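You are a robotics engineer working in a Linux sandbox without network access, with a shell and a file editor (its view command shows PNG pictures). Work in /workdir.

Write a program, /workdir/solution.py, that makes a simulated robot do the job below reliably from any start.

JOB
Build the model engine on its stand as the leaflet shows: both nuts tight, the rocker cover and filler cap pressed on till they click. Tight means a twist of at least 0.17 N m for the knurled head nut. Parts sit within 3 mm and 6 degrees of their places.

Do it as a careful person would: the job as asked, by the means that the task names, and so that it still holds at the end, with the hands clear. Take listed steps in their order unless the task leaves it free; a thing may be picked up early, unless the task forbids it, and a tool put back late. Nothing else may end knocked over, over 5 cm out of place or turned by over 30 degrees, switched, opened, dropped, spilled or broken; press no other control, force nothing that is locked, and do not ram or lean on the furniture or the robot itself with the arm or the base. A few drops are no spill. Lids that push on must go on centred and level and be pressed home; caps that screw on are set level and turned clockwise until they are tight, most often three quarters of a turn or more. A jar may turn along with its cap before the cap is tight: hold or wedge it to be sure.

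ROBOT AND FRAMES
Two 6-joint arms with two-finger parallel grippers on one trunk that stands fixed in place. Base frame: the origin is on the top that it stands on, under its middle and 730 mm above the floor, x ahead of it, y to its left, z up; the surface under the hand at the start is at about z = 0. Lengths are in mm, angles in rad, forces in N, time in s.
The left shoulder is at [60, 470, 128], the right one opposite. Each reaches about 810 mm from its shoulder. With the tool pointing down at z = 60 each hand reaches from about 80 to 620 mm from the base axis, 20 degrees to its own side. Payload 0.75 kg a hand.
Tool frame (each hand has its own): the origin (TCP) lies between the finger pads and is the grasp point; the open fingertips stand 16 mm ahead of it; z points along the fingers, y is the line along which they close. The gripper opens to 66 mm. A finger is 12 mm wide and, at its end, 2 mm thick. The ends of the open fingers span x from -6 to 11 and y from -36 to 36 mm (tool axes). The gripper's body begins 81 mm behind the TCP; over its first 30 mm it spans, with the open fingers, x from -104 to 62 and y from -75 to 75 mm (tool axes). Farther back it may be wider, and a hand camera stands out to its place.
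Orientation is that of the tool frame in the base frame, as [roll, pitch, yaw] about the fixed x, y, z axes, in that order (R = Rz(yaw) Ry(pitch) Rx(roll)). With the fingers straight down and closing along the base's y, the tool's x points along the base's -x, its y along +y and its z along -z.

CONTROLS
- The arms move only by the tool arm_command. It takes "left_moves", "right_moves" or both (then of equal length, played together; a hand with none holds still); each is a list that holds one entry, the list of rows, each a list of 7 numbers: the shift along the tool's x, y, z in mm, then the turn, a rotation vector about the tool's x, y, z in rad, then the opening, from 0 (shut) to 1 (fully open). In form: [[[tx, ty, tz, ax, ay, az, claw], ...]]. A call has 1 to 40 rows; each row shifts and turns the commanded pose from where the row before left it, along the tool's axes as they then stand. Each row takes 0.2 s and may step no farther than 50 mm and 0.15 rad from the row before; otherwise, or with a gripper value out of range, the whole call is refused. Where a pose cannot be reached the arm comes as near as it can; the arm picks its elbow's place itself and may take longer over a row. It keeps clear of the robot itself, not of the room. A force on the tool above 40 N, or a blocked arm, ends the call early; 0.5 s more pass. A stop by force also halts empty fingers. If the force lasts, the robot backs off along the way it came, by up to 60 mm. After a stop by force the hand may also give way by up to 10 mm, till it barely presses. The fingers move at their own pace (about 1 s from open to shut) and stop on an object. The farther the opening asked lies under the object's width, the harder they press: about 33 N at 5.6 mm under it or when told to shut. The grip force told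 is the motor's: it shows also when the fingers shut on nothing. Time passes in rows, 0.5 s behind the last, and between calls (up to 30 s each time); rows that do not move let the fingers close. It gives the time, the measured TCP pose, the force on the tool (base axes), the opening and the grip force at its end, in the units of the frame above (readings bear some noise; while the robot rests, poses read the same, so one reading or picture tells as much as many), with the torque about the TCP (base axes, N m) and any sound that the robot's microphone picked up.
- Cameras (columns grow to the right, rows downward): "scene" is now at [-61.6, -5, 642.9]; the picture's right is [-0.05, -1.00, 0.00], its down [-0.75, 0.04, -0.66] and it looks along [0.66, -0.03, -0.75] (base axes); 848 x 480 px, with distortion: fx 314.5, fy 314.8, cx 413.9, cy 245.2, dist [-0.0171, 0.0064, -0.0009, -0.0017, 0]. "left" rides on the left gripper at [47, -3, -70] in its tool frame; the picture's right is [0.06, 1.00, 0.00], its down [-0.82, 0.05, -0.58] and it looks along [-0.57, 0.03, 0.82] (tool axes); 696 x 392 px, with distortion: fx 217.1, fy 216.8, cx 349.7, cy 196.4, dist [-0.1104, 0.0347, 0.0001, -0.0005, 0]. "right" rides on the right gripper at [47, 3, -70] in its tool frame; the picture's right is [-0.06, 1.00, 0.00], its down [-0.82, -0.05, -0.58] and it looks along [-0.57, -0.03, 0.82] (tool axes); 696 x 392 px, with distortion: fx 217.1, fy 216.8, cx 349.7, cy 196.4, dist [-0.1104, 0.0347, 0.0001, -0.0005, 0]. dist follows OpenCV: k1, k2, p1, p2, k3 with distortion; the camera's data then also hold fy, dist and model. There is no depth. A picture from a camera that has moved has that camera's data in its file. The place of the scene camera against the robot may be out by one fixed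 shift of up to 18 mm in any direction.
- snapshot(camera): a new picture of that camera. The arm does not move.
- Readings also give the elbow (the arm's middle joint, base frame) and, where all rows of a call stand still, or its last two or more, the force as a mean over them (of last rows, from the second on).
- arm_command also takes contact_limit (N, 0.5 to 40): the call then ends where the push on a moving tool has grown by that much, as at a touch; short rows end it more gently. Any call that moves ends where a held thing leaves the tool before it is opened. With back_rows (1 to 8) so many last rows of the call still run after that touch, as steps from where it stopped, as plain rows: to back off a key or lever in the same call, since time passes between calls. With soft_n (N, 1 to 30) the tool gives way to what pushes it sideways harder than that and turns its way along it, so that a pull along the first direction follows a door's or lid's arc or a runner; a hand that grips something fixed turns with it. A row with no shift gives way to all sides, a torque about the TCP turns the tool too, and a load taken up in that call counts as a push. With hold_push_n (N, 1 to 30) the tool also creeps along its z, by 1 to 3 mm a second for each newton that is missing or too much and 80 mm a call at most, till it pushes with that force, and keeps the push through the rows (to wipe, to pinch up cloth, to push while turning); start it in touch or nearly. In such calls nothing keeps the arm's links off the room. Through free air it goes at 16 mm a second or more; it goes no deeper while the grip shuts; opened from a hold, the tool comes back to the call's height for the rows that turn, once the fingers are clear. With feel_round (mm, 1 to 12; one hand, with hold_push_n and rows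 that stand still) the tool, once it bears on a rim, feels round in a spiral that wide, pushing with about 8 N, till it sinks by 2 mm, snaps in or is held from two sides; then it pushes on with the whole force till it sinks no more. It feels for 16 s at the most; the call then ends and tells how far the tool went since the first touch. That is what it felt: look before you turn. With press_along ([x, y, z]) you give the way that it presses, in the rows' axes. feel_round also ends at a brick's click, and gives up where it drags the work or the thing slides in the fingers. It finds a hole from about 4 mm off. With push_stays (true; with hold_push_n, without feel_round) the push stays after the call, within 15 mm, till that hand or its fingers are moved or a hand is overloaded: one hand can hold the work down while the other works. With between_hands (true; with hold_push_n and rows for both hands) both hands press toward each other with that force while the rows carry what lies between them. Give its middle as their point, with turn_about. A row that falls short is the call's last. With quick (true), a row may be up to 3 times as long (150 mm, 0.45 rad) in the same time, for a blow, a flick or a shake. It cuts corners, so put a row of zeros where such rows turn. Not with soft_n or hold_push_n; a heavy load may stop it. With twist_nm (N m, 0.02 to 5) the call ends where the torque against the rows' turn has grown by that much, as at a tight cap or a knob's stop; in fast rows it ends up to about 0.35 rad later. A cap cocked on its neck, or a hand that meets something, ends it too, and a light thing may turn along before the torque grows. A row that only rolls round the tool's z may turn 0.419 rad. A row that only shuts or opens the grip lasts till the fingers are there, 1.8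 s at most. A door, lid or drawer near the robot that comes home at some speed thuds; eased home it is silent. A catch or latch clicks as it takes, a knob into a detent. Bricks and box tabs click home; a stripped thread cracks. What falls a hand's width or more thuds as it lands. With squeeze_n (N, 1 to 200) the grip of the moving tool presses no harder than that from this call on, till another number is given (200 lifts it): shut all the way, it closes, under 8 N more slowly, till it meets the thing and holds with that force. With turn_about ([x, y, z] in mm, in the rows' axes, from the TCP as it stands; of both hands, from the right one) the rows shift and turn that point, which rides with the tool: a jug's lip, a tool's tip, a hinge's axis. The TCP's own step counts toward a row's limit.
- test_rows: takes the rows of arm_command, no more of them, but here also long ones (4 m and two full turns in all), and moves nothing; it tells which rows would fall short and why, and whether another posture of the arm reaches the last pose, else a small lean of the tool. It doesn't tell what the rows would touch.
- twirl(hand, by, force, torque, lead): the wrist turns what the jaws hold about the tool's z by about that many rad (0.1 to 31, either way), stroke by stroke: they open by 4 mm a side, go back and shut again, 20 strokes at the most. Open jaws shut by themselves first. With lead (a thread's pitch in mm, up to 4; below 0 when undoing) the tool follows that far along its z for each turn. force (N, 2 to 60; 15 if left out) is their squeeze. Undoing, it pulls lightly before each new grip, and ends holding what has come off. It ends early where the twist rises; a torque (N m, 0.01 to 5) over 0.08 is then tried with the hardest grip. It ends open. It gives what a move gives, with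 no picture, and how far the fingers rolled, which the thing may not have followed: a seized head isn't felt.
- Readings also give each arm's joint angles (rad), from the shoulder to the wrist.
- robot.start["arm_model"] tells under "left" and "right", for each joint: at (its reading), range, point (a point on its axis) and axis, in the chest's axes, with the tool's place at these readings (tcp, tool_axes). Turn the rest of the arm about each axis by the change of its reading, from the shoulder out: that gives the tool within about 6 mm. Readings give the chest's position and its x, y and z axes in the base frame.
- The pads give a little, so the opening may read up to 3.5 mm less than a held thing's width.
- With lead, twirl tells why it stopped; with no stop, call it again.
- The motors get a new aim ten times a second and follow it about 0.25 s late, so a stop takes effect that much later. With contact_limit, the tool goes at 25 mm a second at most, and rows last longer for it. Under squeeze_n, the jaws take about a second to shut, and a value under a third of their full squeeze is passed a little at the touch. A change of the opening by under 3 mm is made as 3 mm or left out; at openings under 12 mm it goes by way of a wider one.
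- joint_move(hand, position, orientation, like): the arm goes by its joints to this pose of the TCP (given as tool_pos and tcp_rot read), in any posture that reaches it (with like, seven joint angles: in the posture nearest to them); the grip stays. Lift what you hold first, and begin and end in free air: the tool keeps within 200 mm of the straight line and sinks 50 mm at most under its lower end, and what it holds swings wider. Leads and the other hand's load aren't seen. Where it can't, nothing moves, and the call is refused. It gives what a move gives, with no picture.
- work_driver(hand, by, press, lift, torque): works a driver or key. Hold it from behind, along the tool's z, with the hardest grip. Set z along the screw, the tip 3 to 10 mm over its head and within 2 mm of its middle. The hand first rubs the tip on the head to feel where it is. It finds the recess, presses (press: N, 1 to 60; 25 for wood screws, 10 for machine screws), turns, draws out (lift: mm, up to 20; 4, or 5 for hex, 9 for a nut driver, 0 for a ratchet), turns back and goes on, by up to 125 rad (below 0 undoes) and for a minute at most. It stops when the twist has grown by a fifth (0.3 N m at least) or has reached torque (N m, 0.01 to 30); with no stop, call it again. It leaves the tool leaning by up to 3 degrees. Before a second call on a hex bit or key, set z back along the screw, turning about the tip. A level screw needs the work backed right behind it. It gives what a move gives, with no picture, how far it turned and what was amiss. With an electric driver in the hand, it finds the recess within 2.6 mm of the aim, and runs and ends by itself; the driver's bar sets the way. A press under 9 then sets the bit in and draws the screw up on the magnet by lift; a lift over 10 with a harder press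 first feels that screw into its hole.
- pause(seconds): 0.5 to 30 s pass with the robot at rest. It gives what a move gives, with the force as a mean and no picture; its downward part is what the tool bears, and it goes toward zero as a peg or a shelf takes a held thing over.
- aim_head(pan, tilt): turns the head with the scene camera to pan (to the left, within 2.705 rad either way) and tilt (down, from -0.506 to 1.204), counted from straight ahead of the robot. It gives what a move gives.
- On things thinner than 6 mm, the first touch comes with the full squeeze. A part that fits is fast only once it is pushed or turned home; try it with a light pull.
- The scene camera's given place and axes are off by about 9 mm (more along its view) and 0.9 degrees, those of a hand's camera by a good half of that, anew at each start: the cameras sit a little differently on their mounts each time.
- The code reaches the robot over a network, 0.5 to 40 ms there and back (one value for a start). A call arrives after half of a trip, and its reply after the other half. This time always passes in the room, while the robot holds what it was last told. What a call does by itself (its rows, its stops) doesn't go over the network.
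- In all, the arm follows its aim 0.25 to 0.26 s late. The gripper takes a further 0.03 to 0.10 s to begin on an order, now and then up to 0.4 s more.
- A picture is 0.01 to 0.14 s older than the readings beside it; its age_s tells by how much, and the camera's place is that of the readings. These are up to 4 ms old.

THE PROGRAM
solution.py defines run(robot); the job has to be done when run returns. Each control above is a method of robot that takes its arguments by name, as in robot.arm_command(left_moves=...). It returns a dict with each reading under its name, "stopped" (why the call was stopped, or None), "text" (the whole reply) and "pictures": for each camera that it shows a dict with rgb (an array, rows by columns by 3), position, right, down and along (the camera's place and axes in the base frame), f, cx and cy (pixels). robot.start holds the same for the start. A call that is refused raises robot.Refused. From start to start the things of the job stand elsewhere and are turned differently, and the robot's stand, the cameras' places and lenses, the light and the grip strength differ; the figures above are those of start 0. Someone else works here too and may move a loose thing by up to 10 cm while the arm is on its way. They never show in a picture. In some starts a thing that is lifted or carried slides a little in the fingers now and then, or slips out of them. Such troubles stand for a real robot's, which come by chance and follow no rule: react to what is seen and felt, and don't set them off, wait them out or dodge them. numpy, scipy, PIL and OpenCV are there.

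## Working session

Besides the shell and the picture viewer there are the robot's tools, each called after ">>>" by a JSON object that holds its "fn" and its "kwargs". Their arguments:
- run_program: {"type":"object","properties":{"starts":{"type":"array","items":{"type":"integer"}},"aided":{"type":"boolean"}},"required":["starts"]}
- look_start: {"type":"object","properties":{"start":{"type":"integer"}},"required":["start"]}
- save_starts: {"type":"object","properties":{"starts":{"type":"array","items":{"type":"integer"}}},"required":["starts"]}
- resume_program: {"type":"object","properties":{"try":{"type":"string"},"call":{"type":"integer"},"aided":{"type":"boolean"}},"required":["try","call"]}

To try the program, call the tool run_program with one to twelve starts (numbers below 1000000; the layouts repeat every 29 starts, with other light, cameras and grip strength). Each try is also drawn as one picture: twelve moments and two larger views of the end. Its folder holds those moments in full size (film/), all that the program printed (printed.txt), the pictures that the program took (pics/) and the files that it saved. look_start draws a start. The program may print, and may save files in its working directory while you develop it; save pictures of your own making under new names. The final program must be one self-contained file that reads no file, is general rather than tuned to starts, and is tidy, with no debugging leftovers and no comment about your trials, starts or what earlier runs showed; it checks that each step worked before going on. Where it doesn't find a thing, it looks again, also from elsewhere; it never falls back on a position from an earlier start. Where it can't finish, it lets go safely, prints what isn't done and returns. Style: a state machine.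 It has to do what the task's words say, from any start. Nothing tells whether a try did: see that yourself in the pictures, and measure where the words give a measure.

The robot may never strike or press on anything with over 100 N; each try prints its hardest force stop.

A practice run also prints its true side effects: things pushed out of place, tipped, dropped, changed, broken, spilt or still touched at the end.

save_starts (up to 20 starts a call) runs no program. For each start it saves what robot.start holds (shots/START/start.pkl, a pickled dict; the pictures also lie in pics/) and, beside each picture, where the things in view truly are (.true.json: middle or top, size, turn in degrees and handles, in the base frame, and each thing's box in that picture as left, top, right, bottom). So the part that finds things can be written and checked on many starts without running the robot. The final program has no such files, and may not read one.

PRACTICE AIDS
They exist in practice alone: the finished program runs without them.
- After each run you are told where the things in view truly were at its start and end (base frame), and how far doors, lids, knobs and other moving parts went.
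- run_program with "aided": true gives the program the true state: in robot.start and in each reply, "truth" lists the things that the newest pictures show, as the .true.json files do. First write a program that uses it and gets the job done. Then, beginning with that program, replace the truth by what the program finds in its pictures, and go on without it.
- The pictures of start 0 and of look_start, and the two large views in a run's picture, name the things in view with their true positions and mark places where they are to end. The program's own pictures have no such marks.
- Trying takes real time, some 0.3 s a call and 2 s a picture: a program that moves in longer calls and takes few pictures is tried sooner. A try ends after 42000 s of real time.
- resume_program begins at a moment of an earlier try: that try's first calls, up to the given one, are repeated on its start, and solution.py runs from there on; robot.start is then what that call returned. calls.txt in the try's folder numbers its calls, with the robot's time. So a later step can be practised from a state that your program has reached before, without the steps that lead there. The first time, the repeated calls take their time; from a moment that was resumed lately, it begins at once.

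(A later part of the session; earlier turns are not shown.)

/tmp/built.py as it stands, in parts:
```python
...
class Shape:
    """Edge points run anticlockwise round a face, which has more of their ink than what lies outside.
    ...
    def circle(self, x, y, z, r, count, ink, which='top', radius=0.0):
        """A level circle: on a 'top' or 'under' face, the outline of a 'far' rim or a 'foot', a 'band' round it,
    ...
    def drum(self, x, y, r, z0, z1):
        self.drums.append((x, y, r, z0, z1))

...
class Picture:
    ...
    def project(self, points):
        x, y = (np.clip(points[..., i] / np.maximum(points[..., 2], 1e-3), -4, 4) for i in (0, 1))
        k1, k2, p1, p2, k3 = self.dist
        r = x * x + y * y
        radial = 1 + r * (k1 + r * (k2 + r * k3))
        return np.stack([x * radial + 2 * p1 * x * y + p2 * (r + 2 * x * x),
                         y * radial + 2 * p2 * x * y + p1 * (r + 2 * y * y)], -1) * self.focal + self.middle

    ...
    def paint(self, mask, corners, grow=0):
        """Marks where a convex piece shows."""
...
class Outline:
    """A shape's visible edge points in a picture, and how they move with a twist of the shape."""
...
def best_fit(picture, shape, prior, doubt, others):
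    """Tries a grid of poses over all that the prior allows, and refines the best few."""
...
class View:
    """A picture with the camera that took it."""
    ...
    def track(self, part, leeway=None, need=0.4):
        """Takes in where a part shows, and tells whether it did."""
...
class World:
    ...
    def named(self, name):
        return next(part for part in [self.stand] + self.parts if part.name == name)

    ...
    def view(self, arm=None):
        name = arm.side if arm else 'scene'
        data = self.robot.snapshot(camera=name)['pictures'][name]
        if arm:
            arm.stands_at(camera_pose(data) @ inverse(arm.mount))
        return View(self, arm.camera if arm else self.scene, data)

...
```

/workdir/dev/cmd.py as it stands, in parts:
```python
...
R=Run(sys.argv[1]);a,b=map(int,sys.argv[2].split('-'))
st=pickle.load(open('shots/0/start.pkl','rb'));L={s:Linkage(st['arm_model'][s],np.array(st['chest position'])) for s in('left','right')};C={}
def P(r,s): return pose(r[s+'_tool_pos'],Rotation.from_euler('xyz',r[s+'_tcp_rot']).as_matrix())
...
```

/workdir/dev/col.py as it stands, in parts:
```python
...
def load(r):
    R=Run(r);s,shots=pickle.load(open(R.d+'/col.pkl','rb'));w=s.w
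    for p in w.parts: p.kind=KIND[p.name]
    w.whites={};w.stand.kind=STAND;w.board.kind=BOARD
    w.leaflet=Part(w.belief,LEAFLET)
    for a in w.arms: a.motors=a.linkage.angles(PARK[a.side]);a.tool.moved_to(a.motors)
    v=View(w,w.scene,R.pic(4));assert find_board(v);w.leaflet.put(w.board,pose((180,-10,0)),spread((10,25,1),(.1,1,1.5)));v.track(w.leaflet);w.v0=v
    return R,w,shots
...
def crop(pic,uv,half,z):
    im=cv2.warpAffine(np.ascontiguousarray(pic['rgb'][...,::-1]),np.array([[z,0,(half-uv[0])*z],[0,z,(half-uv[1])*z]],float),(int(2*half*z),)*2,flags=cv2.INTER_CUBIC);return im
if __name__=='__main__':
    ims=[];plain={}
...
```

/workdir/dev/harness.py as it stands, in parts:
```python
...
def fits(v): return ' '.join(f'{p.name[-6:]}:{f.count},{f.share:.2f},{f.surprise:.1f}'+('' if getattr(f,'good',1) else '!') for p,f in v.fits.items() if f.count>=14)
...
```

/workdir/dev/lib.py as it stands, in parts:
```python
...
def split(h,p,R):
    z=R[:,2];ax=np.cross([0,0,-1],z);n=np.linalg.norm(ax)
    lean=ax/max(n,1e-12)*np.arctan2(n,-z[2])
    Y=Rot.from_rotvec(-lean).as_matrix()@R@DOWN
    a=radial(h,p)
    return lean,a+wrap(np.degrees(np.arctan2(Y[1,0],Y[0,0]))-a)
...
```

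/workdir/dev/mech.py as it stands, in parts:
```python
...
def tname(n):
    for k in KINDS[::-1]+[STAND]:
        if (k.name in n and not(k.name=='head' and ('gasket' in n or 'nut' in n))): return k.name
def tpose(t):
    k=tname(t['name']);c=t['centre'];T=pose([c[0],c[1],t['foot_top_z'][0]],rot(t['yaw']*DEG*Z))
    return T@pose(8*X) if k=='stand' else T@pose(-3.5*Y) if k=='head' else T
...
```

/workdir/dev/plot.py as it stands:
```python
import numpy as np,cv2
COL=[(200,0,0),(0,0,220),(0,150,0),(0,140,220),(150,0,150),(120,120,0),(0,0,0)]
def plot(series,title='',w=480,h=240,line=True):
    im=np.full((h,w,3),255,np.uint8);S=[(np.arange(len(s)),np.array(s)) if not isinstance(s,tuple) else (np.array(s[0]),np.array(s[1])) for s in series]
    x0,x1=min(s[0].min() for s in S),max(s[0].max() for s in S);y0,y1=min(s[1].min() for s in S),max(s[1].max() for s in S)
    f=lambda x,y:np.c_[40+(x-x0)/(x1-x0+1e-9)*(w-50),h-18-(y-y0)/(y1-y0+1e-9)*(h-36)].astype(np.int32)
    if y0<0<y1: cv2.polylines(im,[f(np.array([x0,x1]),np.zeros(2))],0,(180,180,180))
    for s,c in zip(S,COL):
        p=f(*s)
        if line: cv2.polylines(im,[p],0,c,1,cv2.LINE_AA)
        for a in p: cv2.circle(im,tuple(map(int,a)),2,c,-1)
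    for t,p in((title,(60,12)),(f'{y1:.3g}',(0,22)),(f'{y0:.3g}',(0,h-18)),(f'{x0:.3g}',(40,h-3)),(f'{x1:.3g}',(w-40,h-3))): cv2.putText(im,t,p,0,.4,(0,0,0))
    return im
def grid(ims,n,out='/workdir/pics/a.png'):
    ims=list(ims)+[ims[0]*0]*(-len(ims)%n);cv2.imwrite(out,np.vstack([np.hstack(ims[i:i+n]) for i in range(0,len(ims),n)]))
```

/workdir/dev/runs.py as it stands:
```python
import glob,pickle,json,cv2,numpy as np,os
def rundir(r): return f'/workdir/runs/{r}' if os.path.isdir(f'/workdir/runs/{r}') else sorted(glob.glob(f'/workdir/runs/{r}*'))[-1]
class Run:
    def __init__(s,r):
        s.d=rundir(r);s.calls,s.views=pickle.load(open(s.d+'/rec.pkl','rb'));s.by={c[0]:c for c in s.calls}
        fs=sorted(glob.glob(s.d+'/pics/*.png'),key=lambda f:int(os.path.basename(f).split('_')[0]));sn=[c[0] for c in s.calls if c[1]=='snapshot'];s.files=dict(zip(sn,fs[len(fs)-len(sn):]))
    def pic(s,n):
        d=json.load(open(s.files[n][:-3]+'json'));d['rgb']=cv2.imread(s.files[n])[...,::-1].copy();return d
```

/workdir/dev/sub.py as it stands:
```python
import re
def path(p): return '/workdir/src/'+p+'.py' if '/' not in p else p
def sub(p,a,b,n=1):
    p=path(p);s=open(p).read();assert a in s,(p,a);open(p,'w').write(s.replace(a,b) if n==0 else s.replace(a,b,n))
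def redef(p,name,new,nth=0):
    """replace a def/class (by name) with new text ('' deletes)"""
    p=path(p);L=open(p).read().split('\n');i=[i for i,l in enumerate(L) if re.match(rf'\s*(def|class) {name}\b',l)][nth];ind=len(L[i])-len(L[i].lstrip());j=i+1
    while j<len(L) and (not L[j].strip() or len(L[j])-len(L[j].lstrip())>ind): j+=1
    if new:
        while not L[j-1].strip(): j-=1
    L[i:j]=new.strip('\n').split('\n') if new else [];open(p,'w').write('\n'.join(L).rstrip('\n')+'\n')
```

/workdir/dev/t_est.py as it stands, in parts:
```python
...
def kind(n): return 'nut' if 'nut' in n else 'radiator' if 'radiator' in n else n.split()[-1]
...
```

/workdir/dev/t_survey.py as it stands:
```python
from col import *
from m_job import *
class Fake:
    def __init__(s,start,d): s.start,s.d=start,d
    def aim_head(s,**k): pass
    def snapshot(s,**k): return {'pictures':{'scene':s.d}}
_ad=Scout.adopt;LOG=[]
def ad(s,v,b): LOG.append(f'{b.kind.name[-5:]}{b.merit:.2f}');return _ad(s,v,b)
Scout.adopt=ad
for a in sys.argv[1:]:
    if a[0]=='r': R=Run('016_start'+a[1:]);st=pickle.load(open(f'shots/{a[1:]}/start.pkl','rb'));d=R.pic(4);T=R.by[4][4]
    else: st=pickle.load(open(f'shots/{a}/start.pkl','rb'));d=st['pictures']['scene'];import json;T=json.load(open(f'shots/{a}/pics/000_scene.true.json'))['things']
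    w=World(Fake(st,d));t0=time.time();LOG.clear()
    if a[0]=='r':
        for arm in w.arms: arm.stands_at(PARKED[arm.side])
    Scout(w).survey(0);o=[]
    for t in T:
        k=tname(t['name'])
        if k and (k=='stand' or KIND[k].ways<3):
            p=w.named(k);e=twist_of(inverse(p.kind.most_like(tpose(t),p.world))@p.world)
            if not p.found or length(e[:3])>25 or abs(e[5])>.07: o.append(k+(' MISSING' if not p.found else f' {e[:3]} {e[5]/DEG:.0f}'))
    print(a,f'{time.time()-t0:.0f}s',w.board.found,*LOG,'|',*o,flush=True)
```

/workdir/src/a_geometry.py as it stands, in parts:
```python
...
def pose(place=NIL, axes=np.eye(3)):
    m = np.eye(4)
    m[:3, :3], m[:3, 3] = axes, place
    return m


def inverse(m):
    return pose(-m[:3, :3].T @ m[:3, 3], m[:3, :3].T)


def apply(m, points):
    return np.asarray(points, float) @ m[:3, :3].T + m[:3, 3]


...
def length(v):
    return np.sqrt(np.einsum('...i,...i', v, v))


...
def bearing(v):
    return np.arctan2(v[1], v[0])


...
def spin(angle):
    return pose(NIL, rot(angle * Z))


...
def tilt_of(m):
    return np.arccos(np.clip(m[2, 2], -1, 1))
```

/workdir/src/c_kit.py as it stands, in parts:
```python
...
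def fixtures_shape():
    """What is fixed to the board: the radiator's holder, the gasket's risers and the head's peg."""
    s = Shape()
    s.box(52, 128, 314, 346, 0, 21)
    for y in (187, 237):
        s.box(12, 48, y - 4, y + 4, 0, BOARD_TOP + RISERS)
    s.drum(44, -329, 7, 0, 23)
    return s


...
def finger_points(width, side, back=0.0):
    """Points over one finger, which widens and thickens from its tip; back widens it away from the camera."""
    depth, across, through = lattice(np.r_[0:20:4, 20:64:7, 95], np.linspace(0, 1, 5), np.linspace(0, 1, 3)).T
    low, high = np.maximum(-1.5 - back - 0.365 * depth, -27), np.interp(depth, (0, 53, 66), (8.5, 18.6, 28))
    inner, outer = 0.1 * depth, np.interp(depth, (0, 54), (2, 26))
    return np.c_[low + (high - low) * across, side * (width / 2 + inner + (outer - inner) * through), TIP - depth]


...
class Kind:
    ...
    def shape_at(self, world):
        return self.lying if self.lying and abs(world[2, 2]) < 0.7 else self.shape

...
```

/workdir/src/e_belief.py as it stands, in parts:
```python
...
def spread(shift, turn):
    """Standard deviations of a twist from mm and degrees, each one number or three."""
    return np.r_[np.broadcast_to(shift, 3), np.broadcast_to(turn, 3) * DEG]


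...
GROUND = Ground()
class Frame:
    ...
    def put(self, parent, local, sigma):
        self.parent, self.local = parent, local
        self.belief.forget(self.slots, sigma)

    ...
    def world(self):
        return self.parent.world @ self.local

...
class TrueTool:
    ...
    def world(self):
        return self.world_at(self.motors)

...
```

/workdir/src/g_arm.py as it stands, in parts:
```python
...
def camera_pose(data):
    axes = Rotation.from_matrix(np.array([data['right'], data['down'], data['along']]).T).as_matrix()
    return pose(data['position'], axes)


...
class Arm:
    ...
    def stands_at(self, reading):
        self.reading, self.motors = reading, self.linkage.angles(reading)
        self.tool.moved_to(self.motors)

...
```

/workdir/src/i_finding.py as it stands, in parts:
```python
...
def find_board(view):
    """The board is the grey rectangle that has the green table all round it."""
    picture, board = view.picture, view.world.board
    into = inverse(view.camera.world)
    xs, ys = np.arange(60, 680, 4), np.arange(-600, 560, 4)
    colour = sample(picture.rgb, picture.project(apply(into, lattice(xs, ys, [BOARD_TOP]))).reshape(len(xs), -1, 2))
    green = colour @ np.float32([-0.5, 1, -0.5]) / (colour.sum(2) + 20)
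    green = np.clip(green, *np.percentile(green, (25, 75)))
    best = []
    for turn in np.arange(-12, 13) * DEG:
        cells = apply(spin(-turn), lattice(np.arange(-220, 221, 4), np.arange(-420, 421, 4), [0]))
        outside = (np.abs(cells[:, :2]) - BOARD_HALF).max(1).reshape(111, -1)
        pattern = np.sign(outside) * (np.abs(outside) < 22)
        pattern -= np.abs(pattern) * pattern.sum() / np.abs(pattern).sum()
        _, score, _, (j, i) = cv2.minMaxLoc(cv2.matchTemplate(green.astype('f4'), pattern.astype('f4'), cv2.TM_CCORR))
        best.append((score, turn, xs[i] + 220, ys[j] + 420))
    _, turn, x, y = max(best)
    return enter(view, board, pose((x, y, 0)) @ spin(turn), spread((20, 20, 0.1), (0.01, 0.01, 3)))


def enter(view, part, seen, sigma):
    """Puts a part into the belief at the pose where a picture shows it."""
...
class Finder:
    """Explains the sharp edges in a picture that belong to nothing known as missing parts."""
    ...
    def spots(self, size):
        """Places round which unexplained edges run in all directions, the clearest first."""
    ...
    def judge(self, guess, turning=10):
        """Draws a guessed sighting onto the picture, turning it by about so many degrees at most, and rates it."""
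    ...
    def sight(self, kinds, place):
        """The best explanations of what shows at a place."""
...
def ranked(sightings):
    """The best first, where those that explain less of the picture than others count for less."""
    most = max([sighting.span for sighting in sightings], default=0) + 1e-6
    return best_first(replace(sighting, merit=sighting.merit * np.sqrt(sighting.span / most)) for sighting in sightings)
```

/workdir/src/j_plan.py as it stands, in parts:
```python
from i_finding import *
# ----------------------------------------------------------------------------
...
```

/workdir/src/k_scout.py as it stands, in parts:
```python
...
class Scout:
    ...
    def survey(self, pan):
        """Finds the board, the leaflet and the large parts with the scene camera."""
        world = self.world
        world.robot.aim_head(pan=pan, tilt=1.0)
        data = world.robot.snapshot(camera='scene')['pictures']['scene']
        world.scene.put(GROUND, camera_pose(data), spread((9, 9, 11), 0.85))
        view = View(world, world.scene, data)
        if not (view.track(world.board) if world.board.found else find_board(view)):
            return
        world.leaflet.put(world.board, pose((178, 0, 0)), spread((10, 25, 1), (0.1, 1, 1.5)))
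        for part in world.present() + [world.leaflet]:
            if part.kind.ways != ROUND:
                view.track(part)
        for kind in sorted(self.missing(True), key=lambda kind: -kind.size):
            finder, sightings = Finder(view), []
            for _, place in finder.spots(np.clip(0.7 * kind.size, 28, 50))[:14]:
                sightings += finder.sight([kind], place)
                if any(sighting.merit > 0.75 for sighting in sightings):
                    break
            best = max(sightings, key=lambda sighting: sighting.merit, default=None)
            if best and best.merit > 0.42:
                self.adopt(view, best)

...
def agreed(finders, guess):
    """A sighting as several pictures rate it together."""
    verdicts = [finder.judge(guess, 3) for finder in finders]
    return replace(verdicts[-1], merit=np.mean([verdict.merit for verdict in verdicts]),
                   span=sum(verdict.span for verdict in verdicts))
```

```bash
cd /workdir && sed -n 1,66p runs/030_start113/log.txt | grep "look\|ADOPT" | cut -c1-170; python3 dev/ov.py 030_start113 54 56 -z 0.9 -c 2
```

```text
  ADOPT stand 0.58 True me [385.7 -42.   39.5] z9.5 y-90.0 T0.1 | true [362.0, -39.0, 70.0] [9.0, 130.0] y-90.0 T0
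  ADOPT block 0.86 True me [491.8  95.4  30.2] z9.2 y88.2 T0.1 | true [463.0, 96.0, 30.0] [9.0, 51.0] y86.0 T0
  ADOPT gasket 0.83 True me [414.9 165.1  18.9] z18.1 y91.0 T0.1 | true [392.0, 165.0, 19.0] [18.0, 20.0] y-90.0 T0
  ADOPT head 0.70 True me [ 487.6 -266.5   25.3] z11.7 y-91.2 T2.0 | true [461.0, -252.0, 28.0] [9.0, 47.0] y-90.0 T0
  ADOPT rocker cover 0.83 True me [ 231.  -358.8   18.4] z10.0 y131.2 T1.7 | true [216.0, -343.0, 21.0] [9.0, 33.0] y-48.0 T0
  ADOPT radiator 0.64 True me [480.6 291.5  54. ] z9.0 y90.0 T0.0 | true [452.0, 283.0, 54.0] [9.0, 99.0] y-90.0 T0
  [6] look l block:224,0.92,2.9 gasket:187,0.87,4.7
  [8] look l block:274,0.84,2.4 diator:58,0.69,3.7 gasket:207,0.92,3.7
  [10] look l stand:321,0.70,3.1
  [12] look l stand:292,0.70,2.3 block:158,0.93,3.7
  [15] look l stand:403,0.71,1.2 gasket:16,0.99,2.5
  [18] look r head:276,0.82,2.1
  [20] look r head:283,0.77,1.2
  [22] look r stand:338,0.76,3.2
  [24] look r stand:311,0.74,1.2 head:57,0.77,0.6
  [27] look r stand:275,0.72,0.4
  [29] look s board:277,0.55,1.3 stand:402,0.26,2.7! diator:136,0.67,1.1 block:284,0.89,2.1 gasket:224,0.87,1.8 head:302,0.74,2.3  cover:120,0.88,1.4
  [31] look l board:58,0.69,4.8 gasket:224,0.84,3.8
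  ADOPT piston 0.62 True me [237.3 261.8  20.9] z8.9 y-0.1 T0.0 | true [243.0, 259.0, 21.0] [9.0, 33.0] y-155.0 T0
  [33] look l board:144,0.78,1.4
  ADOPT oil filter 0.72 True me [204.3 174.6  27.8] z10.8 y-0.5 T0.2 | true [210.0, 171.0, 26.0] [9.0, 43.0] y34.0 T0
  [35] look l board:76,0.59,1.1 diator:77,0.71,1.6 block:215,0.87,3.9 gasket:153,0.91,2.0
  ADOPT piston 0.75 True me [297.7 184.6  21. ] z9.0 y0.1 T0.0 | true [303.0, 182.0, 21.0] [9.0, 33.0] y-160.0 T0
  [37] look l board:47,0.77,0.6 diator:72,0.58,2.5 block:195,0.92,2.7 gasket:87,0.93,0.8
  [39] look l board:90,0.40,0.7! diator:34,0.81,1.6 block:262,0.90,1.9 gasket:64,0.96,1.1
  ADOPT piston 0.58 True me [457.9 228.5  21. ] z9.0 y-0.9 T0.0 | true [462.0, 225.0, 21.0] [9.0, 33.0] y145.0 T0
  [41] look l board:74,0.72,0.9 stand:352,0.78,8.5 block:26,0.91,0.8 gasket:98,0.88,0.9
  ADOPT nut 0.71 True me [255.2 116.8  16.1] z9.1 y-0.7 T0.0 | true [260.0, 116.0, 16.0] [9.0, 23.0] y-149.0 T0
  [43] look l board:32,0.88,0.3 block:208,0.92,2.3 gasket:20,0.97,1.2
  [45] look l board:48,0.83,0.9 block:120,0.90,2.6 gasket:165,0.88,1.3
  [47] look l board:27,0.79,0.5 diator:26,0.96,2.2 block:257,0.92,1.7 gasket:19,0.97,1.0
  [49] look l board:69,0.80,0.8 stand:242,0.78,1.8 block:49,0.91,0.6 gasket:76,0.91,1.4
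  ADOPT nut 0.75 True me [243.5   4.6  16. ] z9.0 y-0.1 T0.0 | true [248.0, 3.0, 16.0] [9.0, 23.0] y-48.0 T0
  [52] look r board:63,0.34,5.2! stand:242,0.30,3.0! head:29,0.69,1.7
  ADOPT air cleaner 0.64 True me [ 272.7 -231.4   18. ] z9.0 y0.0 T0.0 | true [271.0, -227.0, 18.0] [9.0, 27.0] y59.0 T0
  [54] look r board:68,0.28,4.7! stand:24,0.28,3.1! head:187,0.74,1.5
  ADOPT filler cap 0.80 True me [ 375.3 -244.5   16. ] z9.0 y0.1 T0.0 | true [373.0, -238.0, 16.0] [9.0, 23.0] y26.0 T0
  [56] look r board:25,0.24,1.6! head:155,0.72,1.8
  [58] look r board:37,0.29,0.9! head:145,0.70,0.8
```

View /workdir/pics/a.png

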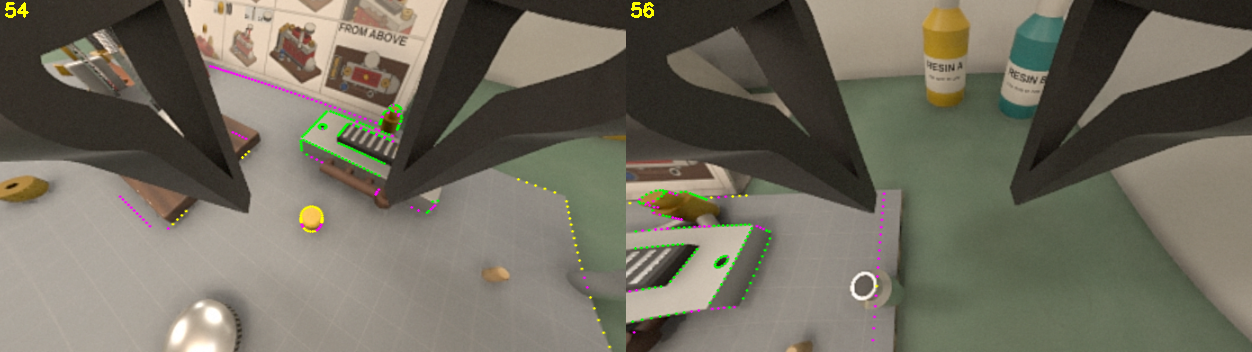

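```bash
cd /workdir && cat > dev/t_board.py <<'E'
from col import *
from m_job import *
import json
def cases():
    for d in sorted(glob.glob('/workdir/runs/0*/pics/004_scene.png')):
        r=d.split('/')[3]
        if int(r[:3])<16: continue
        D=json.load(open(d[:-3]+'json'));D['rgb']=cv2.imread(d)[...,::-1].copy();yield r,D
if __name__=='__main__':
  st=pickle.load(open('shots/0/start.pkl','rb'))
  class F: start=st
  World.check_mount=lambda *a:0
  for r,D in cases():
    w=World(F)
    for arm in w.arms: arm.stands_at(PARKED[arm.side])
    w.scene.put(GROUND,camera_pose(D),spread((9,9,11),.85));v=View(w,w.scene,D);t0=time.time();ok=find_board(v);f=v.fits[w.board]
    e=np.unique(f.outline.rows[:,14],return_inverse=True)[1]
    print(r[:4]+r[9:],ok,f'{f.share:.2f} s{f.surprise:.1f}',np.round(np.bincount(e,f.hits)/np.bincount(e),1),f'dz {w.scene.world[2,3]-D["position"][2]:.0f}',end=' | ')
E
OMP_NUM_THREADS=1 python3 dev/t_board.py; cat src/e_belief.py
```

```text
025_1 True 0.72 s1.0 [1.  0.3 0.9 1. ] dz 5 | 025_11 True 0.84 s0.6 [0.8 0.7 0.9 0.9] dz 2 | 025_20 True 0.80 s0.6 [0.8 0.7 0.7 0.9] dz 3 | 025_22 True 0.77 s1.4 [0.7 0.7 0.9 0.9] dz 4 | 027_30 True 0.72 s1.0 [1.  0.3 0.9 0.9] dz -8 | 027_31 True 0.67 s1.5 [1.  0.4 0.9 0.7] dz -13 | 027_36 True 0.72 s1.2 [1.  0.3 0.9 1. ] dz -8 | 027_41 True 0.59 s3.0 [0.1 0.3 0.9 0.9] dz 11 | 027_49 True 0.82 s1.1 [0.9 0.7 0.7 0.9] dz 1 | 028_42 True 0.81 s1.2 [0.9 0.7 0.9 0.8] dz -10 | 028_47 True 0.71 s1.9 [0.  0.7 0.9 1. ] dz -13 | 029_100 True 0.82 s0.5 [0.9 0.7 0.9 0.8] dz -3 | 029_101 True 0.81 s1.1 [0.8 0.7 0.8 0.9] dz -7 | 030_100 True 0.81 s0.4 [0.9 0.7 0.9 0.8] dz -3 | 030_113 True 0.51 s0.7 [0.  0.1 0.9 0.9] dz 7 | from d_linkage import *
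# ----------------------------------------------------------------------------
# Belief: one Kalman filter over the arms' errors, the cameras' mounts and the parts
# ----------------------------------------------------------------------------

STATES = 192


def spread(shift, turn):
    """Standard deviations of a twist from mm and degrees, each one number or three."""
    return np.r_[np.broadcast_to(shift, 3), np.broadcast_to(turn, 3) * DEG]


class Belief:
    def __init__(self):
        self.cover = np.zeros((STATES, STATES))
        self.members = []

    def enrol(self, member, count):
        first = self.members[-1].slots.stop if self.members else 0
        self.members.append(member)
        return slice(first, first + count)

    def forget(self, slots, sigma):
        self.cover[slots] = self.cover[:, slots] = 0
        self.cover[slots, slots] = np.diag(np.square(sigma))

    def between(self, outer, inner):
        """The pose of one frame in another, and its twist for a change of each state."""
        (a, da), (b, db) = outer.locate(), inner.locate()
        relative = inverse(a) @ b
        return relative, db - adjoint(inverse(relative)) @ da

    def doubt(self, outer, inner):
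        slope = self.between(outer, inner)[1]
        return slope @ self.cover @ slope.T

    def update(self, slope, weight, pull):
        """Takes in a measurement of slope @ state, given as its weight and weight @ innovation."""
        gain = self.cover @ slope.T @ np.linalg.inv(np.eye(len(pull)) + weight @ slope @ self.cover @ slope.T)
        change = gain @ pull
        self.cover -= gain @ weight @ (slope @ self.cover)
        self.cover = (self.cover + self.cover.T) / 2
        for member in self.members:
            member.correct(change[member.slots])


class Ground:
    world = np.eye(4)

    def locate(self):
        return self.world, np.zeros((6, STATES))

    def relax(self):
        pass


GROUND = Ground()


class Frame:
    """An uncertain pose that rides on another frame."""

    def __init__(self, belief, parent=GROUND, local=np.eye(4), sigma=np.zeros(6)):
        self.belief, self.slots = belief, belief.enrol(self, 6)
        self.put(parent, local, sigma)

    def put(self, parent, local, sigma):
        self.parent, self.local = parent, local
        self.belief.forget(self.slots, sigma)

    def correct(self, change):
        self.local = self.local @ nudge(change)

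    @property
    def world(self):
        return self.parent.world @ self.local

    def locate(self):
        outer, slope = self.parent.locate()
        slope = adjoint(inverse(self.local)) @ slope
        slope[:, self.slots] += np.eye(6)
        return outer @ self.local, slope

    def hand_to(self, parent):
        self.local, slope = self.belief.between(parent, self)
        self.parent = parent
        carry = np.eye(STATES)
        carry[self.slots] = slope
        self.belief.cover = carry @ self.belief.cover @ carry.T

    def loosen(self, sigma, about=np.eye(4)):
        """Allows for a move since it was last seen, along and about the axes of a pose in its own frame."""
        root = adjoint(about) * sigma
        self.belief.cover[self.slots, self.slots] += root @ root.T

    def pin(self, outer, relative, sigma, about=np.eye(4)):
        """Takes in that it stands at a pose in another frame, to within sigma."""
        now, slope = self.belief.between(outer, self)
        weight = np.diag(1 / np.square(sigma))
        self.belief.update(adjoint(inverse(about)) @ slope, weight,
                           weight @ twist_of(inverse(now @ about) @ relative @ about))


class Oversize:
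    """By what share a part looks larger than its shape, and so nearer than it is."""

    def __init__(self, belief, sigma):
        self.belief, self.slots, self.sigma, self.share = belief, belief.enrol(self, 1), sigma, 0.0
        self.loosen()

    def loosen(self, by=1.0):
        self.belief.cover[self.slots, self.slots] += (by * self.sigma) ** 2

    def correct(self, change):
        self.share += change[0]


class TrueTool:
    """Where the fingers really are: the motors' angles plus fixed offsets, sag under gravity and play."""

    OFFSET = np.array([1.2, 1.2, 1.5, 2.5, 2.5, 2.5]) * DEG
    SAG = np.array([0, 0.3, 0.4, 1.0, 1.0, 0]) * DEG
    PLAY = np.array([0.05, 0.05, 0.07, 0.2, 0.2, 0.12]) * DEG

    def __init__(self, belief, linkage):
        self.belief, self.linkage = belief, linkage
        self.base = Frame(belief, sigma=spread(0.7, 0.1))
        self.slots = belief.enrol(self, 18)
        self.errors, self.motors = np.zeros((3, 6)), np.zeros(6)
        belief.forget(self.slots, np.r_[self.OFFSET, self.SAG, self.PLAY])

    def correct(self, change):
        self.errors += change.reshape(3, 6)

    def moved_to(self, motors):
        if np.abs(motors - self.motors).max() > 1e-6:
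            self.motors, self.errors[2] = motors, 0
            self.belief.forget(slice(self.slots.stop - 6, self.slots.stop), self.PLAY)

    def relax(self):
        """Lets the errors be learnt afresh to some degree."""
        self.belief.cover[self.slots, self.slots] += np.diag(np.r_[0.1 * self.OFFSET, 0.1 * self.SAG, self.PLAY] ** 2)

    def error_at(self, q):
        return self.errors[0] + self.errors[1] * self.linkage.levers(q) + self.errors[2]

    def world_at(self, motors):
        return self.base.world @ self.linkage.tool(motors + self.error_at(motors))

    @property
    def world(self):
        return self.world_at(self.motors)

    def locate(self):
        q = self.motors + self.error_at(self.motors)
        tool, jacobian = self.linkage.tool(q), self.linkage.jacobian(q)
        base, slope = self.base.locate()
        slope = adjoint(inverse(tool)) @ slope
        slope[:, self.slots] = np.hstack([jacobian, jacobian * self.linkage.levers(self.motors), jacobian])
        return base @ tool, slope

    def motors_for(self, world):
        """The motor angles that truly put the tool at a pose."""
        q = self.linkage.angles(inverse(self.base.world) @ world)
        return q - self.error_at(q - self.errors[0])
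```

```bash
cd /workdir && python3 - <<'E'
import sys;sys.path[:0]=['dev']
from sub import *
sub('i_finding','''    return enter(view, board, pose((x, y, 0)) @ spin(turn), spread((20, 20, 0.1), (0.01, 0.01, 3)))
''','''    board.put(GROUND, pose((x, y, 0)) @ spin(turn), spread((14, 14, 0.1), (0.01, 0.01, 1.5)))
    board.found = view.track(board)
    return board.found
''')
E
OMP_NUM_THREADS=1 python3 dev/t_board.py; ls shots | wc -l
```

```text
025_1 True 0.72 s1.1 [1.  0.3 0.9 1. ] dz 5 | 025_11 True 0.84 s0.6 [0.8 0.7 0.9 0.9] dz 2 | 025_20 True 0.80 s0.7 [0.8 0.7 0.7 0.9] dz 3 | 025_22 True 0.77 s1.5 [0.7 0.7 0.9 0.9] dz 4 | 027_30 True 0.71 s1.1 [1.  0.3 0.9 0.9] dz -8 | 027_31 True 0.69 s1.6 [1.  0.4 0.9 0.7] dz -13 | 027_36 True 0.73 s1.3 [1.  0.3 0.9 1. ] dz -8 | 027_41 True 0.85 s2.0 [0.8 0.7 0.9 0.9] dz -17 | 027_49 True 0.82 s1.1 [0.9 0.7 0.7 0.9] dz 1 | 028_42 True 0.81 s1.2 [0.9 0.7 0.9 0.8] dz -10 | 028_47 True 0.83 s2.2 [0.7 0.7 0.9 1. ] dz -18 | 029_100 True 0.82 s0.5 [0.9 0.7 0.9 0.8] dz -3 | 029_101 True 0.81 s1.2 [0.8 0.7 0.8 0.9] dz -7 | 030_100 True 0.81 s0.5 [0.9 0.7 0.9 0.8] dz -3 | 030_113 True 0.72 s2.2 [0.9 0.4 0.9 0.9] dz -17 | 34
```

>>> {"fn": "save_starts", "kwargs": {"starts": [5000,5001,5002,5003,5004,5005,5006,5007,5008,5009,5010,5011,5012,5013,5014,5015,5016,5017,5018,5019]}}

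```text
shots/5000: start.pkl, pics/000_scene.true.json, pics/000_right.true.json, pics/000_left.true.json
shots/5001: start.pkl, pics/000_scene.true.json, pics/000_right.true.json, pics/000_left.true.json
shots/5002: start.pkl, pics/000_scene.true.json, pics/000_right.true.json, pics/000_left.true.json
shots/5003: start.pkl, pics/000_scene.true.json, pics/000_right.true.json, pics/000_left.true.json
shots/5004: start.pkl, pics/000_scene.true.json, pics/000_right.true.json, pics/000_left.true.json
shots/5005: start.pkl, pics/000_scene.true.json, pics/000_right.true.json, pics/000_left.true.json
shots/5006: start.pkl, pics/000_scene.true.json, pics/000_right.true.json, pics/000_left.true.json
shots/5007: start.pkl, pics/000_scene.true.json, pics/000_right.true.json, pics/000_left.true.json
shots/5008: start.pkl, pics/000_scene.true.json, pics/000_right.true.json, pics/000_left.true.json
shots/5009: start.pkl, pics/000_scene.true.json, pics/000_right.true.json, pics/000_left.true.json
shots/5010: start.pkl, pics/000_scene.true.json, pics/000_right.true.json, pics/000_left.true.json
shots/5011: start.pkl, pics/000_scene.true.json, pics/000_right.true.json, pics/000_left.true.json
shots/5012: start.pkl, pics/000_scene.true.json, pics/000_right.true.json, pics/000_left.true.json
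shots/5013: start.pkl, pics/000_scene.true.json, pics/000_right.true.json, pics/000_left.true.json
shots/5014: start.pkl, pics/000_scene.true.json, pics/000_right.true.json, pics/000_left.true.json
shots/5015: start.pkl, pics/000_scene.true.json, pics/000_right.true.json, pics/000_left.true.json
shots/5016: start.pkl, pics/000_scene.true.json, pics/000_right.true.json, pics/000_left.true.json
shots/5017: start.pkl, pics/000_scene.true.json, pics/000_right.true.json, pics/000_left.true.json
shots/5018: start.pkl, pics/000_scene.true.json, pics/000_right.true.json, pics/000_left.true.json
shots/5019: start.pkl, pics/000_scene.true.json, pics/000_right.true.json, pics/000_left.true.json
```

```bash
cd /workdir && sed -i 's/spread((9, 9, 11), 0.85)/spread((11, 10, 13), 0.85)/' src/k_scout.py && python3 dev/ov.py 030_start113 473 475 477 249 251 253 -z 0.6 -c 3
```

```text
(no output)
```

View /workdir/pics/a.png

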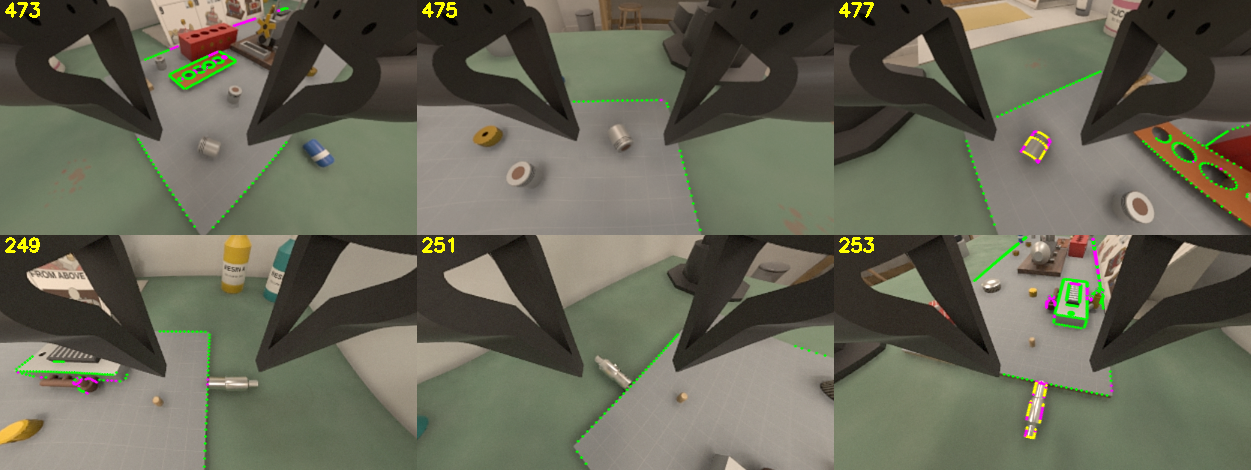

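```bash
cd /workdir && sed -i "s/the gasket's risers and the head's peg/the gasket's risers and a peg/" src/c_kit.py; sed -n '/^def piston_shape/,/^def nut_shape/p;/^def stack_shape/,/^def cleaner_shape/p' src/c_kit.py; cat > dev/t_scale.py <<'E'
from t_survey import *
E
cat > /tmp/t.py <<'E'
import sys;sys.path[:0]=['/workdir/dev']
A=sys.argv[1:];sys.argv[1:]=[]
from t_survey import *
import json
for a in A:
    st=pickle.load(open(f'shots/{a}/start.pkl','rb'));d=st['pictures']['scene'];T=json.load(open(f'shots/{a}/pics/000_scene.true.json'))['things']
    w=World(Fake(st,d));LOG.clear();Scout(w).survey(0);P=[];Q=[]
    for t in T:
        k=tname(t['name'])
        if k and (k=='stand' or KIND[k].ways<3) and w.named(k).found: P.append(w.named(k).world[:2,3]);Q.append(tpose(t)[:2,3])
    P,Q=(np.array(x)@(1,1j) for x in(P,Q));P-=P.mean();Q-=Q.mean();s=(P*Q.conj()).sum()/(abs(Q)**2).sum()
    print(a,f'{100*(abs(s)-1):.1f}% res {abs(P-s*Q).max():.1f}',*[l[-6:] for l in LOG],flush=True)
E
(OMP_NUM_THREADS=1 python3 /tmp/t.py $(seq 5000 5009) > /tmp/o1 & OMP_NUM_THREADS=1 python3 /tmp/t.py $(seq 5010 5019) > /tmp/o2; wait; cat /tmp/o1 /tmp/o2)
```

```text
def piston_shape():
    s = Shape()
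    s.drum(0, 0, 10, 0, 23.6)
    s.circle(0, 0, 23.4, 5.46, 24, DARK)
    s.circle(0, 0, 24, 9.9, 28, ANY, 'far', 1.0)
    s.circle(0, 0, 21.4, 9.9, 24, LIGHT, 'band')
    s.rod(0, 0, 1, 23, 9.7, 6, ANY)
    s.circle(0, 0, 0, 9.9, 16, ANY, 'foot', 1.0)
    s.circle(0, 0, 15.8, 9.9, 16, DARK, 'band')
    s.patch(24 * Z + 2.5 * ring(8), Z, BROWN)
    s.sleeve((5, 12), 10, GREY)
    return s


def crown_shape():
    """All that shows of a piston in its bore."""
    s = Shape()
    s.drum(0, 0, 10, 0, 23.6)
    s.circle(0, 0, 23.4, 5.46, 24, DARK)
    return s


def lying_piston_shape():
    """Polished faces that stand upright mirror the table, so a fallen part shows other edges."""
    s = Shape()
    s.drum(0, 0, 9, 0, 23.6)
    s.rod(0, 0, 0, 23, 9.4, 14, LIGHT)
    s.circle(0, 0, 0.5, 9.5, 32, LIGHT, 'band')
    s.circle(0, 0, 16.5, 9.5, 20, DARK, 'band')
    s.circle(0, 0, 23.5, 9.5, 32, DARK, 'end')
    s.circle(0, 0, 23.4, 5.46, 24, DARK)
    s.sleeve((5, 12), 10, GREY)
    s.ribs = np.arange(15.5, 21.5, 0.5)
    return s


def filter_shape():
    s = Shape()
    s.drum(0, 0, 9.8, 0, 31)
    s.drum(0, 0, 7, 29, 34)
    s.circle(0, 0, 33.7, 9.6, 28, BLUE, 'far', 3.5)
    s.rod(0, 0, 1, 18, 9.6, 8, BLUE)
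    s.rod(0, 0, 24.3, 30, 9.6, 4, BLUE)
    s.circle(0, 0, 24.3, 9.7, 24, DARK, 'band')
    s.circle(0, 0, 18.1, 10, 24, LIGHT, 'band')
    s.circle(0, 0, 0.3, 9.6, 24, BLUE, 'foot', 1.0)
    s.patch(34 * Z + 3 * ring(4), Z, NAVY)
    s.sleeve((4, 13, 28), 9.7, NAVY)
    return s


def nut_shape():
def stack_shape():
    s = Shape()
    s.drum(0, 0, 7.5, 0, 22)
    s.drum(0, 0, 9, 20, 45)
    s.drum(0, 0, 5.5, 43, 60)
    s.circle(0, 0, 60, 4.1, 18, DARK)
    s.circle(0, 0, 60, 5.55, 18, ANY, 'far')
    s.rod(0, 0, 50, 60, 5.55, 4, ANY)
    s.rod(0, 0, 21, 45, 8.9, 10, ANY)
    s.circle(0, 0, 45, 9, 24, ANY)
    s.rod(0, 0, 0, 16, 7.45, 6, ANY)
    s.circle(0, 0, 0, 7.45, 14, ANY, 'foot')
    s.sleeve((8, 28, 38, 55), 5.5, GREY)
    return s


def lying_stack_shape():
    s = Shape()
    s.drum(0, 0, 5, 0, 60)
    for low, high, r in ((0, 16, 6.7), (21, 45, 7.7), (50, 60, 4.8)):
        s.rod(0, 0, low, high, r, (high - low) // 2, LIGHT)
    s.circle(0, 0, 0, 7, 20, LIGHT, 'band')
    s.circle(0, 0, 60, 5, 20, DARK, 'end')
    s.circle(0, 0, 60, 4.1, 18, DARK)
    s.sleeve((8, 28, 38, 55), 5.5, GREY)
    s.ribs = np.r_[16:21:0.5, 45:50:0.5]
    return s


def cleaner_shape():
5000 2.5% res 14.1 nd0.64 ck0.46 et0.89 ad0.79 er0.77
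5001 2.7% res 13.9 nd0.69 ck0.49 et0.91 ad0.81 er0.85
5002 0.3% res 0.8 nd0.64 ck0.86 et0.93 ad0.82 er0.85 or0.71
5003 0.3% res 1.2 nd0.60 ck0.78 et0.84 ad0.77 er0.84 or0.61
5004 0.2% res 0.8 nd0.67 ck0.92 et0.92 ad0.69 er0.78 or0.65
5005 2.4% res 14.7 nd0.65 ck0.47 et0.86 ad0.79 er0.86
5006 -0.2% res 1.7 nd0.62 ck0.58 et0.90 ad0.80 er0.77
5007 0.2% res 0.8 nd0.65 ck0.75 et0.88 ad0.79 er0.82
5008 0.3% res 1.4 nd0.68 ck0.80 et0.85 ad0.77 er0.81 or0.59
5009 1.9% res 15.3 nd0.69 ck0.47 et0.90 ad0.82 er0.74
5010 0.3% res 0.8 nd0.70 ck0.73 et0.91 ad0.81 er0.74
5011 0.2% res 1.0 nd0.66 ck0.81 et0.87 ad0.63 er0.78 or0.63
5012 0.2% res 1.1 nd0.68 ck0.60 et0.91 ad0.79 er0.86
5013 0.0% res 0.6 nd0.64 ck0.91 et0.89 ad0.78 er0.92 or0.69
5014 0.3% res 0.9 nd0.64 ck0.86 et0.88 ad0.75 er0.93 or0.59
5015 0.4% res 1.3 nd0.65 ck0.84 et0.88 ad0.79 er0.90 or0.60
5016 0.1% res 0.4 nd0.74 ck0.78 et0.91 ad0.82 er0.89
5017 0.2% res 1.1 nd0.72 ck0.74 et0.88 ad0.80 er0.91
5018 -0.0% res 1.5 nd0.66 ck0.82 et0.88 ad0.78 er0.84
5019 0.5% res 2.6 nd0.72 ck0.91 et0.91 ad0.79 er0.63 or0.60
```

```bash
cd /workdir && cat > dev/t_lie.py <<'E'
# t_lie.py RUN CK kindname calls... : re-judge recorded views offline and draw zoomed overlays
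from t_plan import *
def views(run,ck,calls):
    R=Run(run);job=load(run,ck);w=job.world;V={v[0]:v for v in R.views};out=[]
    for n in calls:
        a=[a for a in w.arms if a.side==V[n][1]][0];d=R.pic(n);a.width=[c for c in R.calls if c[0]<n and a.side+'_width' in c[3]][-1][3][a.side+'_width']
        a.stands_at(camera_pose(d)@inverse(a.mount));v=View(w,a.camera,d);v.track(w.board);f=Finder(v);out.append(f)
    return R,job,out
def draw(f,g,z=5,half=30):
    o=Outline(f.picture,g.kind.shape_at(g.world),f.into@g.world,());fit=Fit(f.picture,g.kind.shape_at(g.world),f.into@g.world,np.diag(spread(1.5,1)**2),f.into@g.world,(),(3,2,1.5))
    uv=f.picture.project(apply(f.into,g.middle));a=crop({'rgb':f.picture.rgb.astype('u1')},uv,half,z);a=cv2.normalize(a,None,0,255,cv2.NORM_MINMAX);b=a.copy()
    for p,h in zip((fit.outline.pixels-uv+half)*z,fit.hits): cv2.circle(b,(int(p[0]*16),int(p[1]*16)),18,(0,255,0) if h>.5 else (255,0,255),-1,cv2.LINE_AA,4)
    cv2.putText(b,f'{fit.share:.2f}',(2,14),0,.5,(0,255,255));return a,b
if __name__=='__main__':
    run,ck,name,*calls=sys.argv[1:];R,job,F=views(run,int(ck),list(map(int,calls)));k=[k for k in KINDS if name in k.name][0]
    t=[t for t in R.by[int(calls[0])][4] if name in t['name'] and t['tilt']>45][0];G=[]
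    for f in F:
        sp=min((s for _,s in f.spots(20)),key=lambda s:length(s-t['centre']));g=ranked(f.sight([k],sp))[:5];G+=g;print([(round(tilt_of(x.world)/DEG),round(bearing(x.world[:3,2])/DEG),round(float(x.merit),2)) for x in g])
    G=ranked([agreed(F,g) for g in G]);print('ALL',[(round(tilt_of(x.world)/DEG),round(bearing(x.world[:3,2])/DEG),round(float(x.merit),2)) for x in G[:8]])
    I=[draw(f,f.judge(G[0],3),*((5,30) if k.height<40 else (2.5,60))) for f in F];grid([i[0] for i in I]+[i[1] for i in I],len(I))
E
OMP_NUM_THREADS=1 python3 dev/t_lie.py 030_start113 469 piston 473 475 477
```

```text
[(90, 29, 0.3), (90, -58, 0.26), (90, -58, 0.25), (180, 0, 0.2), (90, 122, 0.12)]
[(90, 31, 0.34), (90, 30, 0.33), (90, 19, 0.28), (90, -149, 0.15), (90, -160, 0.08)]
[(90, 28, 0.48), (90, 28, 0.48), (90, -152, 0.32), (90, -65, 0.2), (90, -66, 0.18)]
ALL [(90, 28, 0.39), (90, 28, 0.38), (90, 29, 0.38), (90, 28, 0.37), (90, 27, 0.37), (90, -152, 0.29), (90, 32, 0.19), (90, -62, 0.17)]
```

View /workdir/pics/a.png

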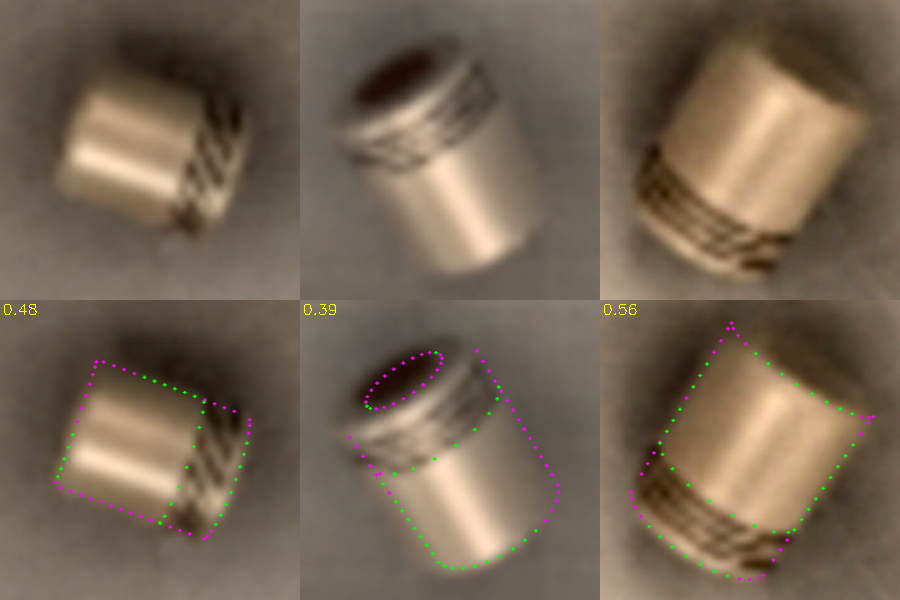

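```bash
cd /workdir && cat > dev/t_lie2.py <<'E'
from t_plan import *
import itertools
def samples(name,runs):
    S=[]
    for r in runs:
        R=Run(r)
        for n,cam,fs,C in R.views:
            for f in fs:
                if f[0]==name and abs((C@f[5])[2,2])<.3 and (C@f[5])[2,3]<26 and cam!='scene' and f[3]>.25: S.append((r[9:],n,Picture(R.pic(n)),f[5],[c for c in R.calls if c[0]<n and cam+'_width' in c[3]][-1][3][cam+'_width'],cam))
    return S
w=load('030_start113',469).world
def block(s):
    a=[a for a in w.arms if a.side==s[5]][0]
    for side in(-1,1): s[2].paint(s[2].blocked,apply(inverse(a.camera.local),finger_points(s[4],side)),6)
def rate(S,shape): return np.array([best_fit(s[2],shape,s[3],np.diag(spread(1.2,1.5)**2),()).share for s in S])
def mk(r=9.4,top=23,z0=.5,zb=16.5,ze=23.5,zc=23.4,n=14,rb=9.5,dark=0):
    s=Shape();s.drum(0,0,min(9,r-.4),0,min(23.6,zc));s.rod(0,0,0,top,r,n,LIGHT);s.circle(0,0,z0,rb,32,LIGHT,'band');s.circle(0,0,zb,rb,20,DARK,'band');s.circle(0,0,ze,rb,32,DARK,'end');s.circle(0,0,zc,5.46,24,DARK)
    if dark: s.circle(0,0,dark,rb,20,LIGHT,'band')
    return s
if __name__=='__main__':
    S=samples('piston',['025_start1','025_start11','027_start30','027_start41']);[block(s) for s in S]
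    from t_lie import views
    R,job,F=views('030_start113',469,[473,475,477]);k=KINDS[3];g=ranked(F[2].sight([k],np.array([260,269,14.])))[0];B=[('113',0,f.picture,f.into@f.judge(g,3).world) for f in F]
    np.set_printoptions(precision=2)
    print(len(S),rate(S,mk()))
    for kw in ({},dict(top=16,n=10),dict(zc=24.2),dict(zc=23),dict(r=9),dict(r=8.6),dict(r=9.8),dict(zb=16),dict(zb=15.5),dict(z0=0),dict(z0=1),dict(ze=24),dict(ze=23),dict(dark=21.5),dict(rb=9.9)):
        print(kw,rate(S,mk(**kw)).mean().round(3),rate(B,mk(**kw)))
E
OMP_NUM_THREADS=1 python3 dev/t_lie2.py; cat runs/02[3578]*/log.txt runs/030*/log.txt | grep -A1 "sight" | grep -B1 "inspect\|==" | grep sight | sed 's/), .*//' | awk -F, '{print $3}' | sort | tr -d '\n'
```

```text
19 [0.55 0.52 0.62 0.5  0.63 0.53 0.65 0.62 0.52 0.46 0.59 0.54 0.52 0.59 0.61 0.69 0.58 0.58 0.56]
{} 0.571 [0.5  0.39 0.55]
{'top': 16, 'n': 10} 0.603 [0.55 0.43 0.6 ]
{'zc': 24.2} 0.573 [0.5  0.48 0.55]
{'zc': 23} 0.57 [0.5  0.44 0.55]
{'r': 9} 0.502 [0.51 0.45 0.5 ]
{'r': 8.6} 0.457 [0.51 0.52 0.43]
{'r': 9.8} 0.623 [0.5  0.37 0.55]
{'zb': 16} 0.59 [0.48 0.43 0.51]
{'zb': 15.5} 0.598 [0.44 0.43 0.46]
{'z0': 0} 0.549 [0.49 0.44 0.56]
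{'z0': 1} 0.593 [0.47 0.37 0.52]
{'ze': 24} 0.571 [0.49 0.39 0.52]
{'ze': 23} 0.571 [0.45 0.39 0.53]
{'dark': 21.5} 0.598 [0.53 0.45 0.59]
{'rb': 9.9} 0.568 [0.47 0.44 0.52]
 0.13 0.14 0.15 0.16 0.17 0.18 0.19 0.19 0.19 0.2 0.2 0.23 0.24 0.25 0.25 0.27 0.28
```

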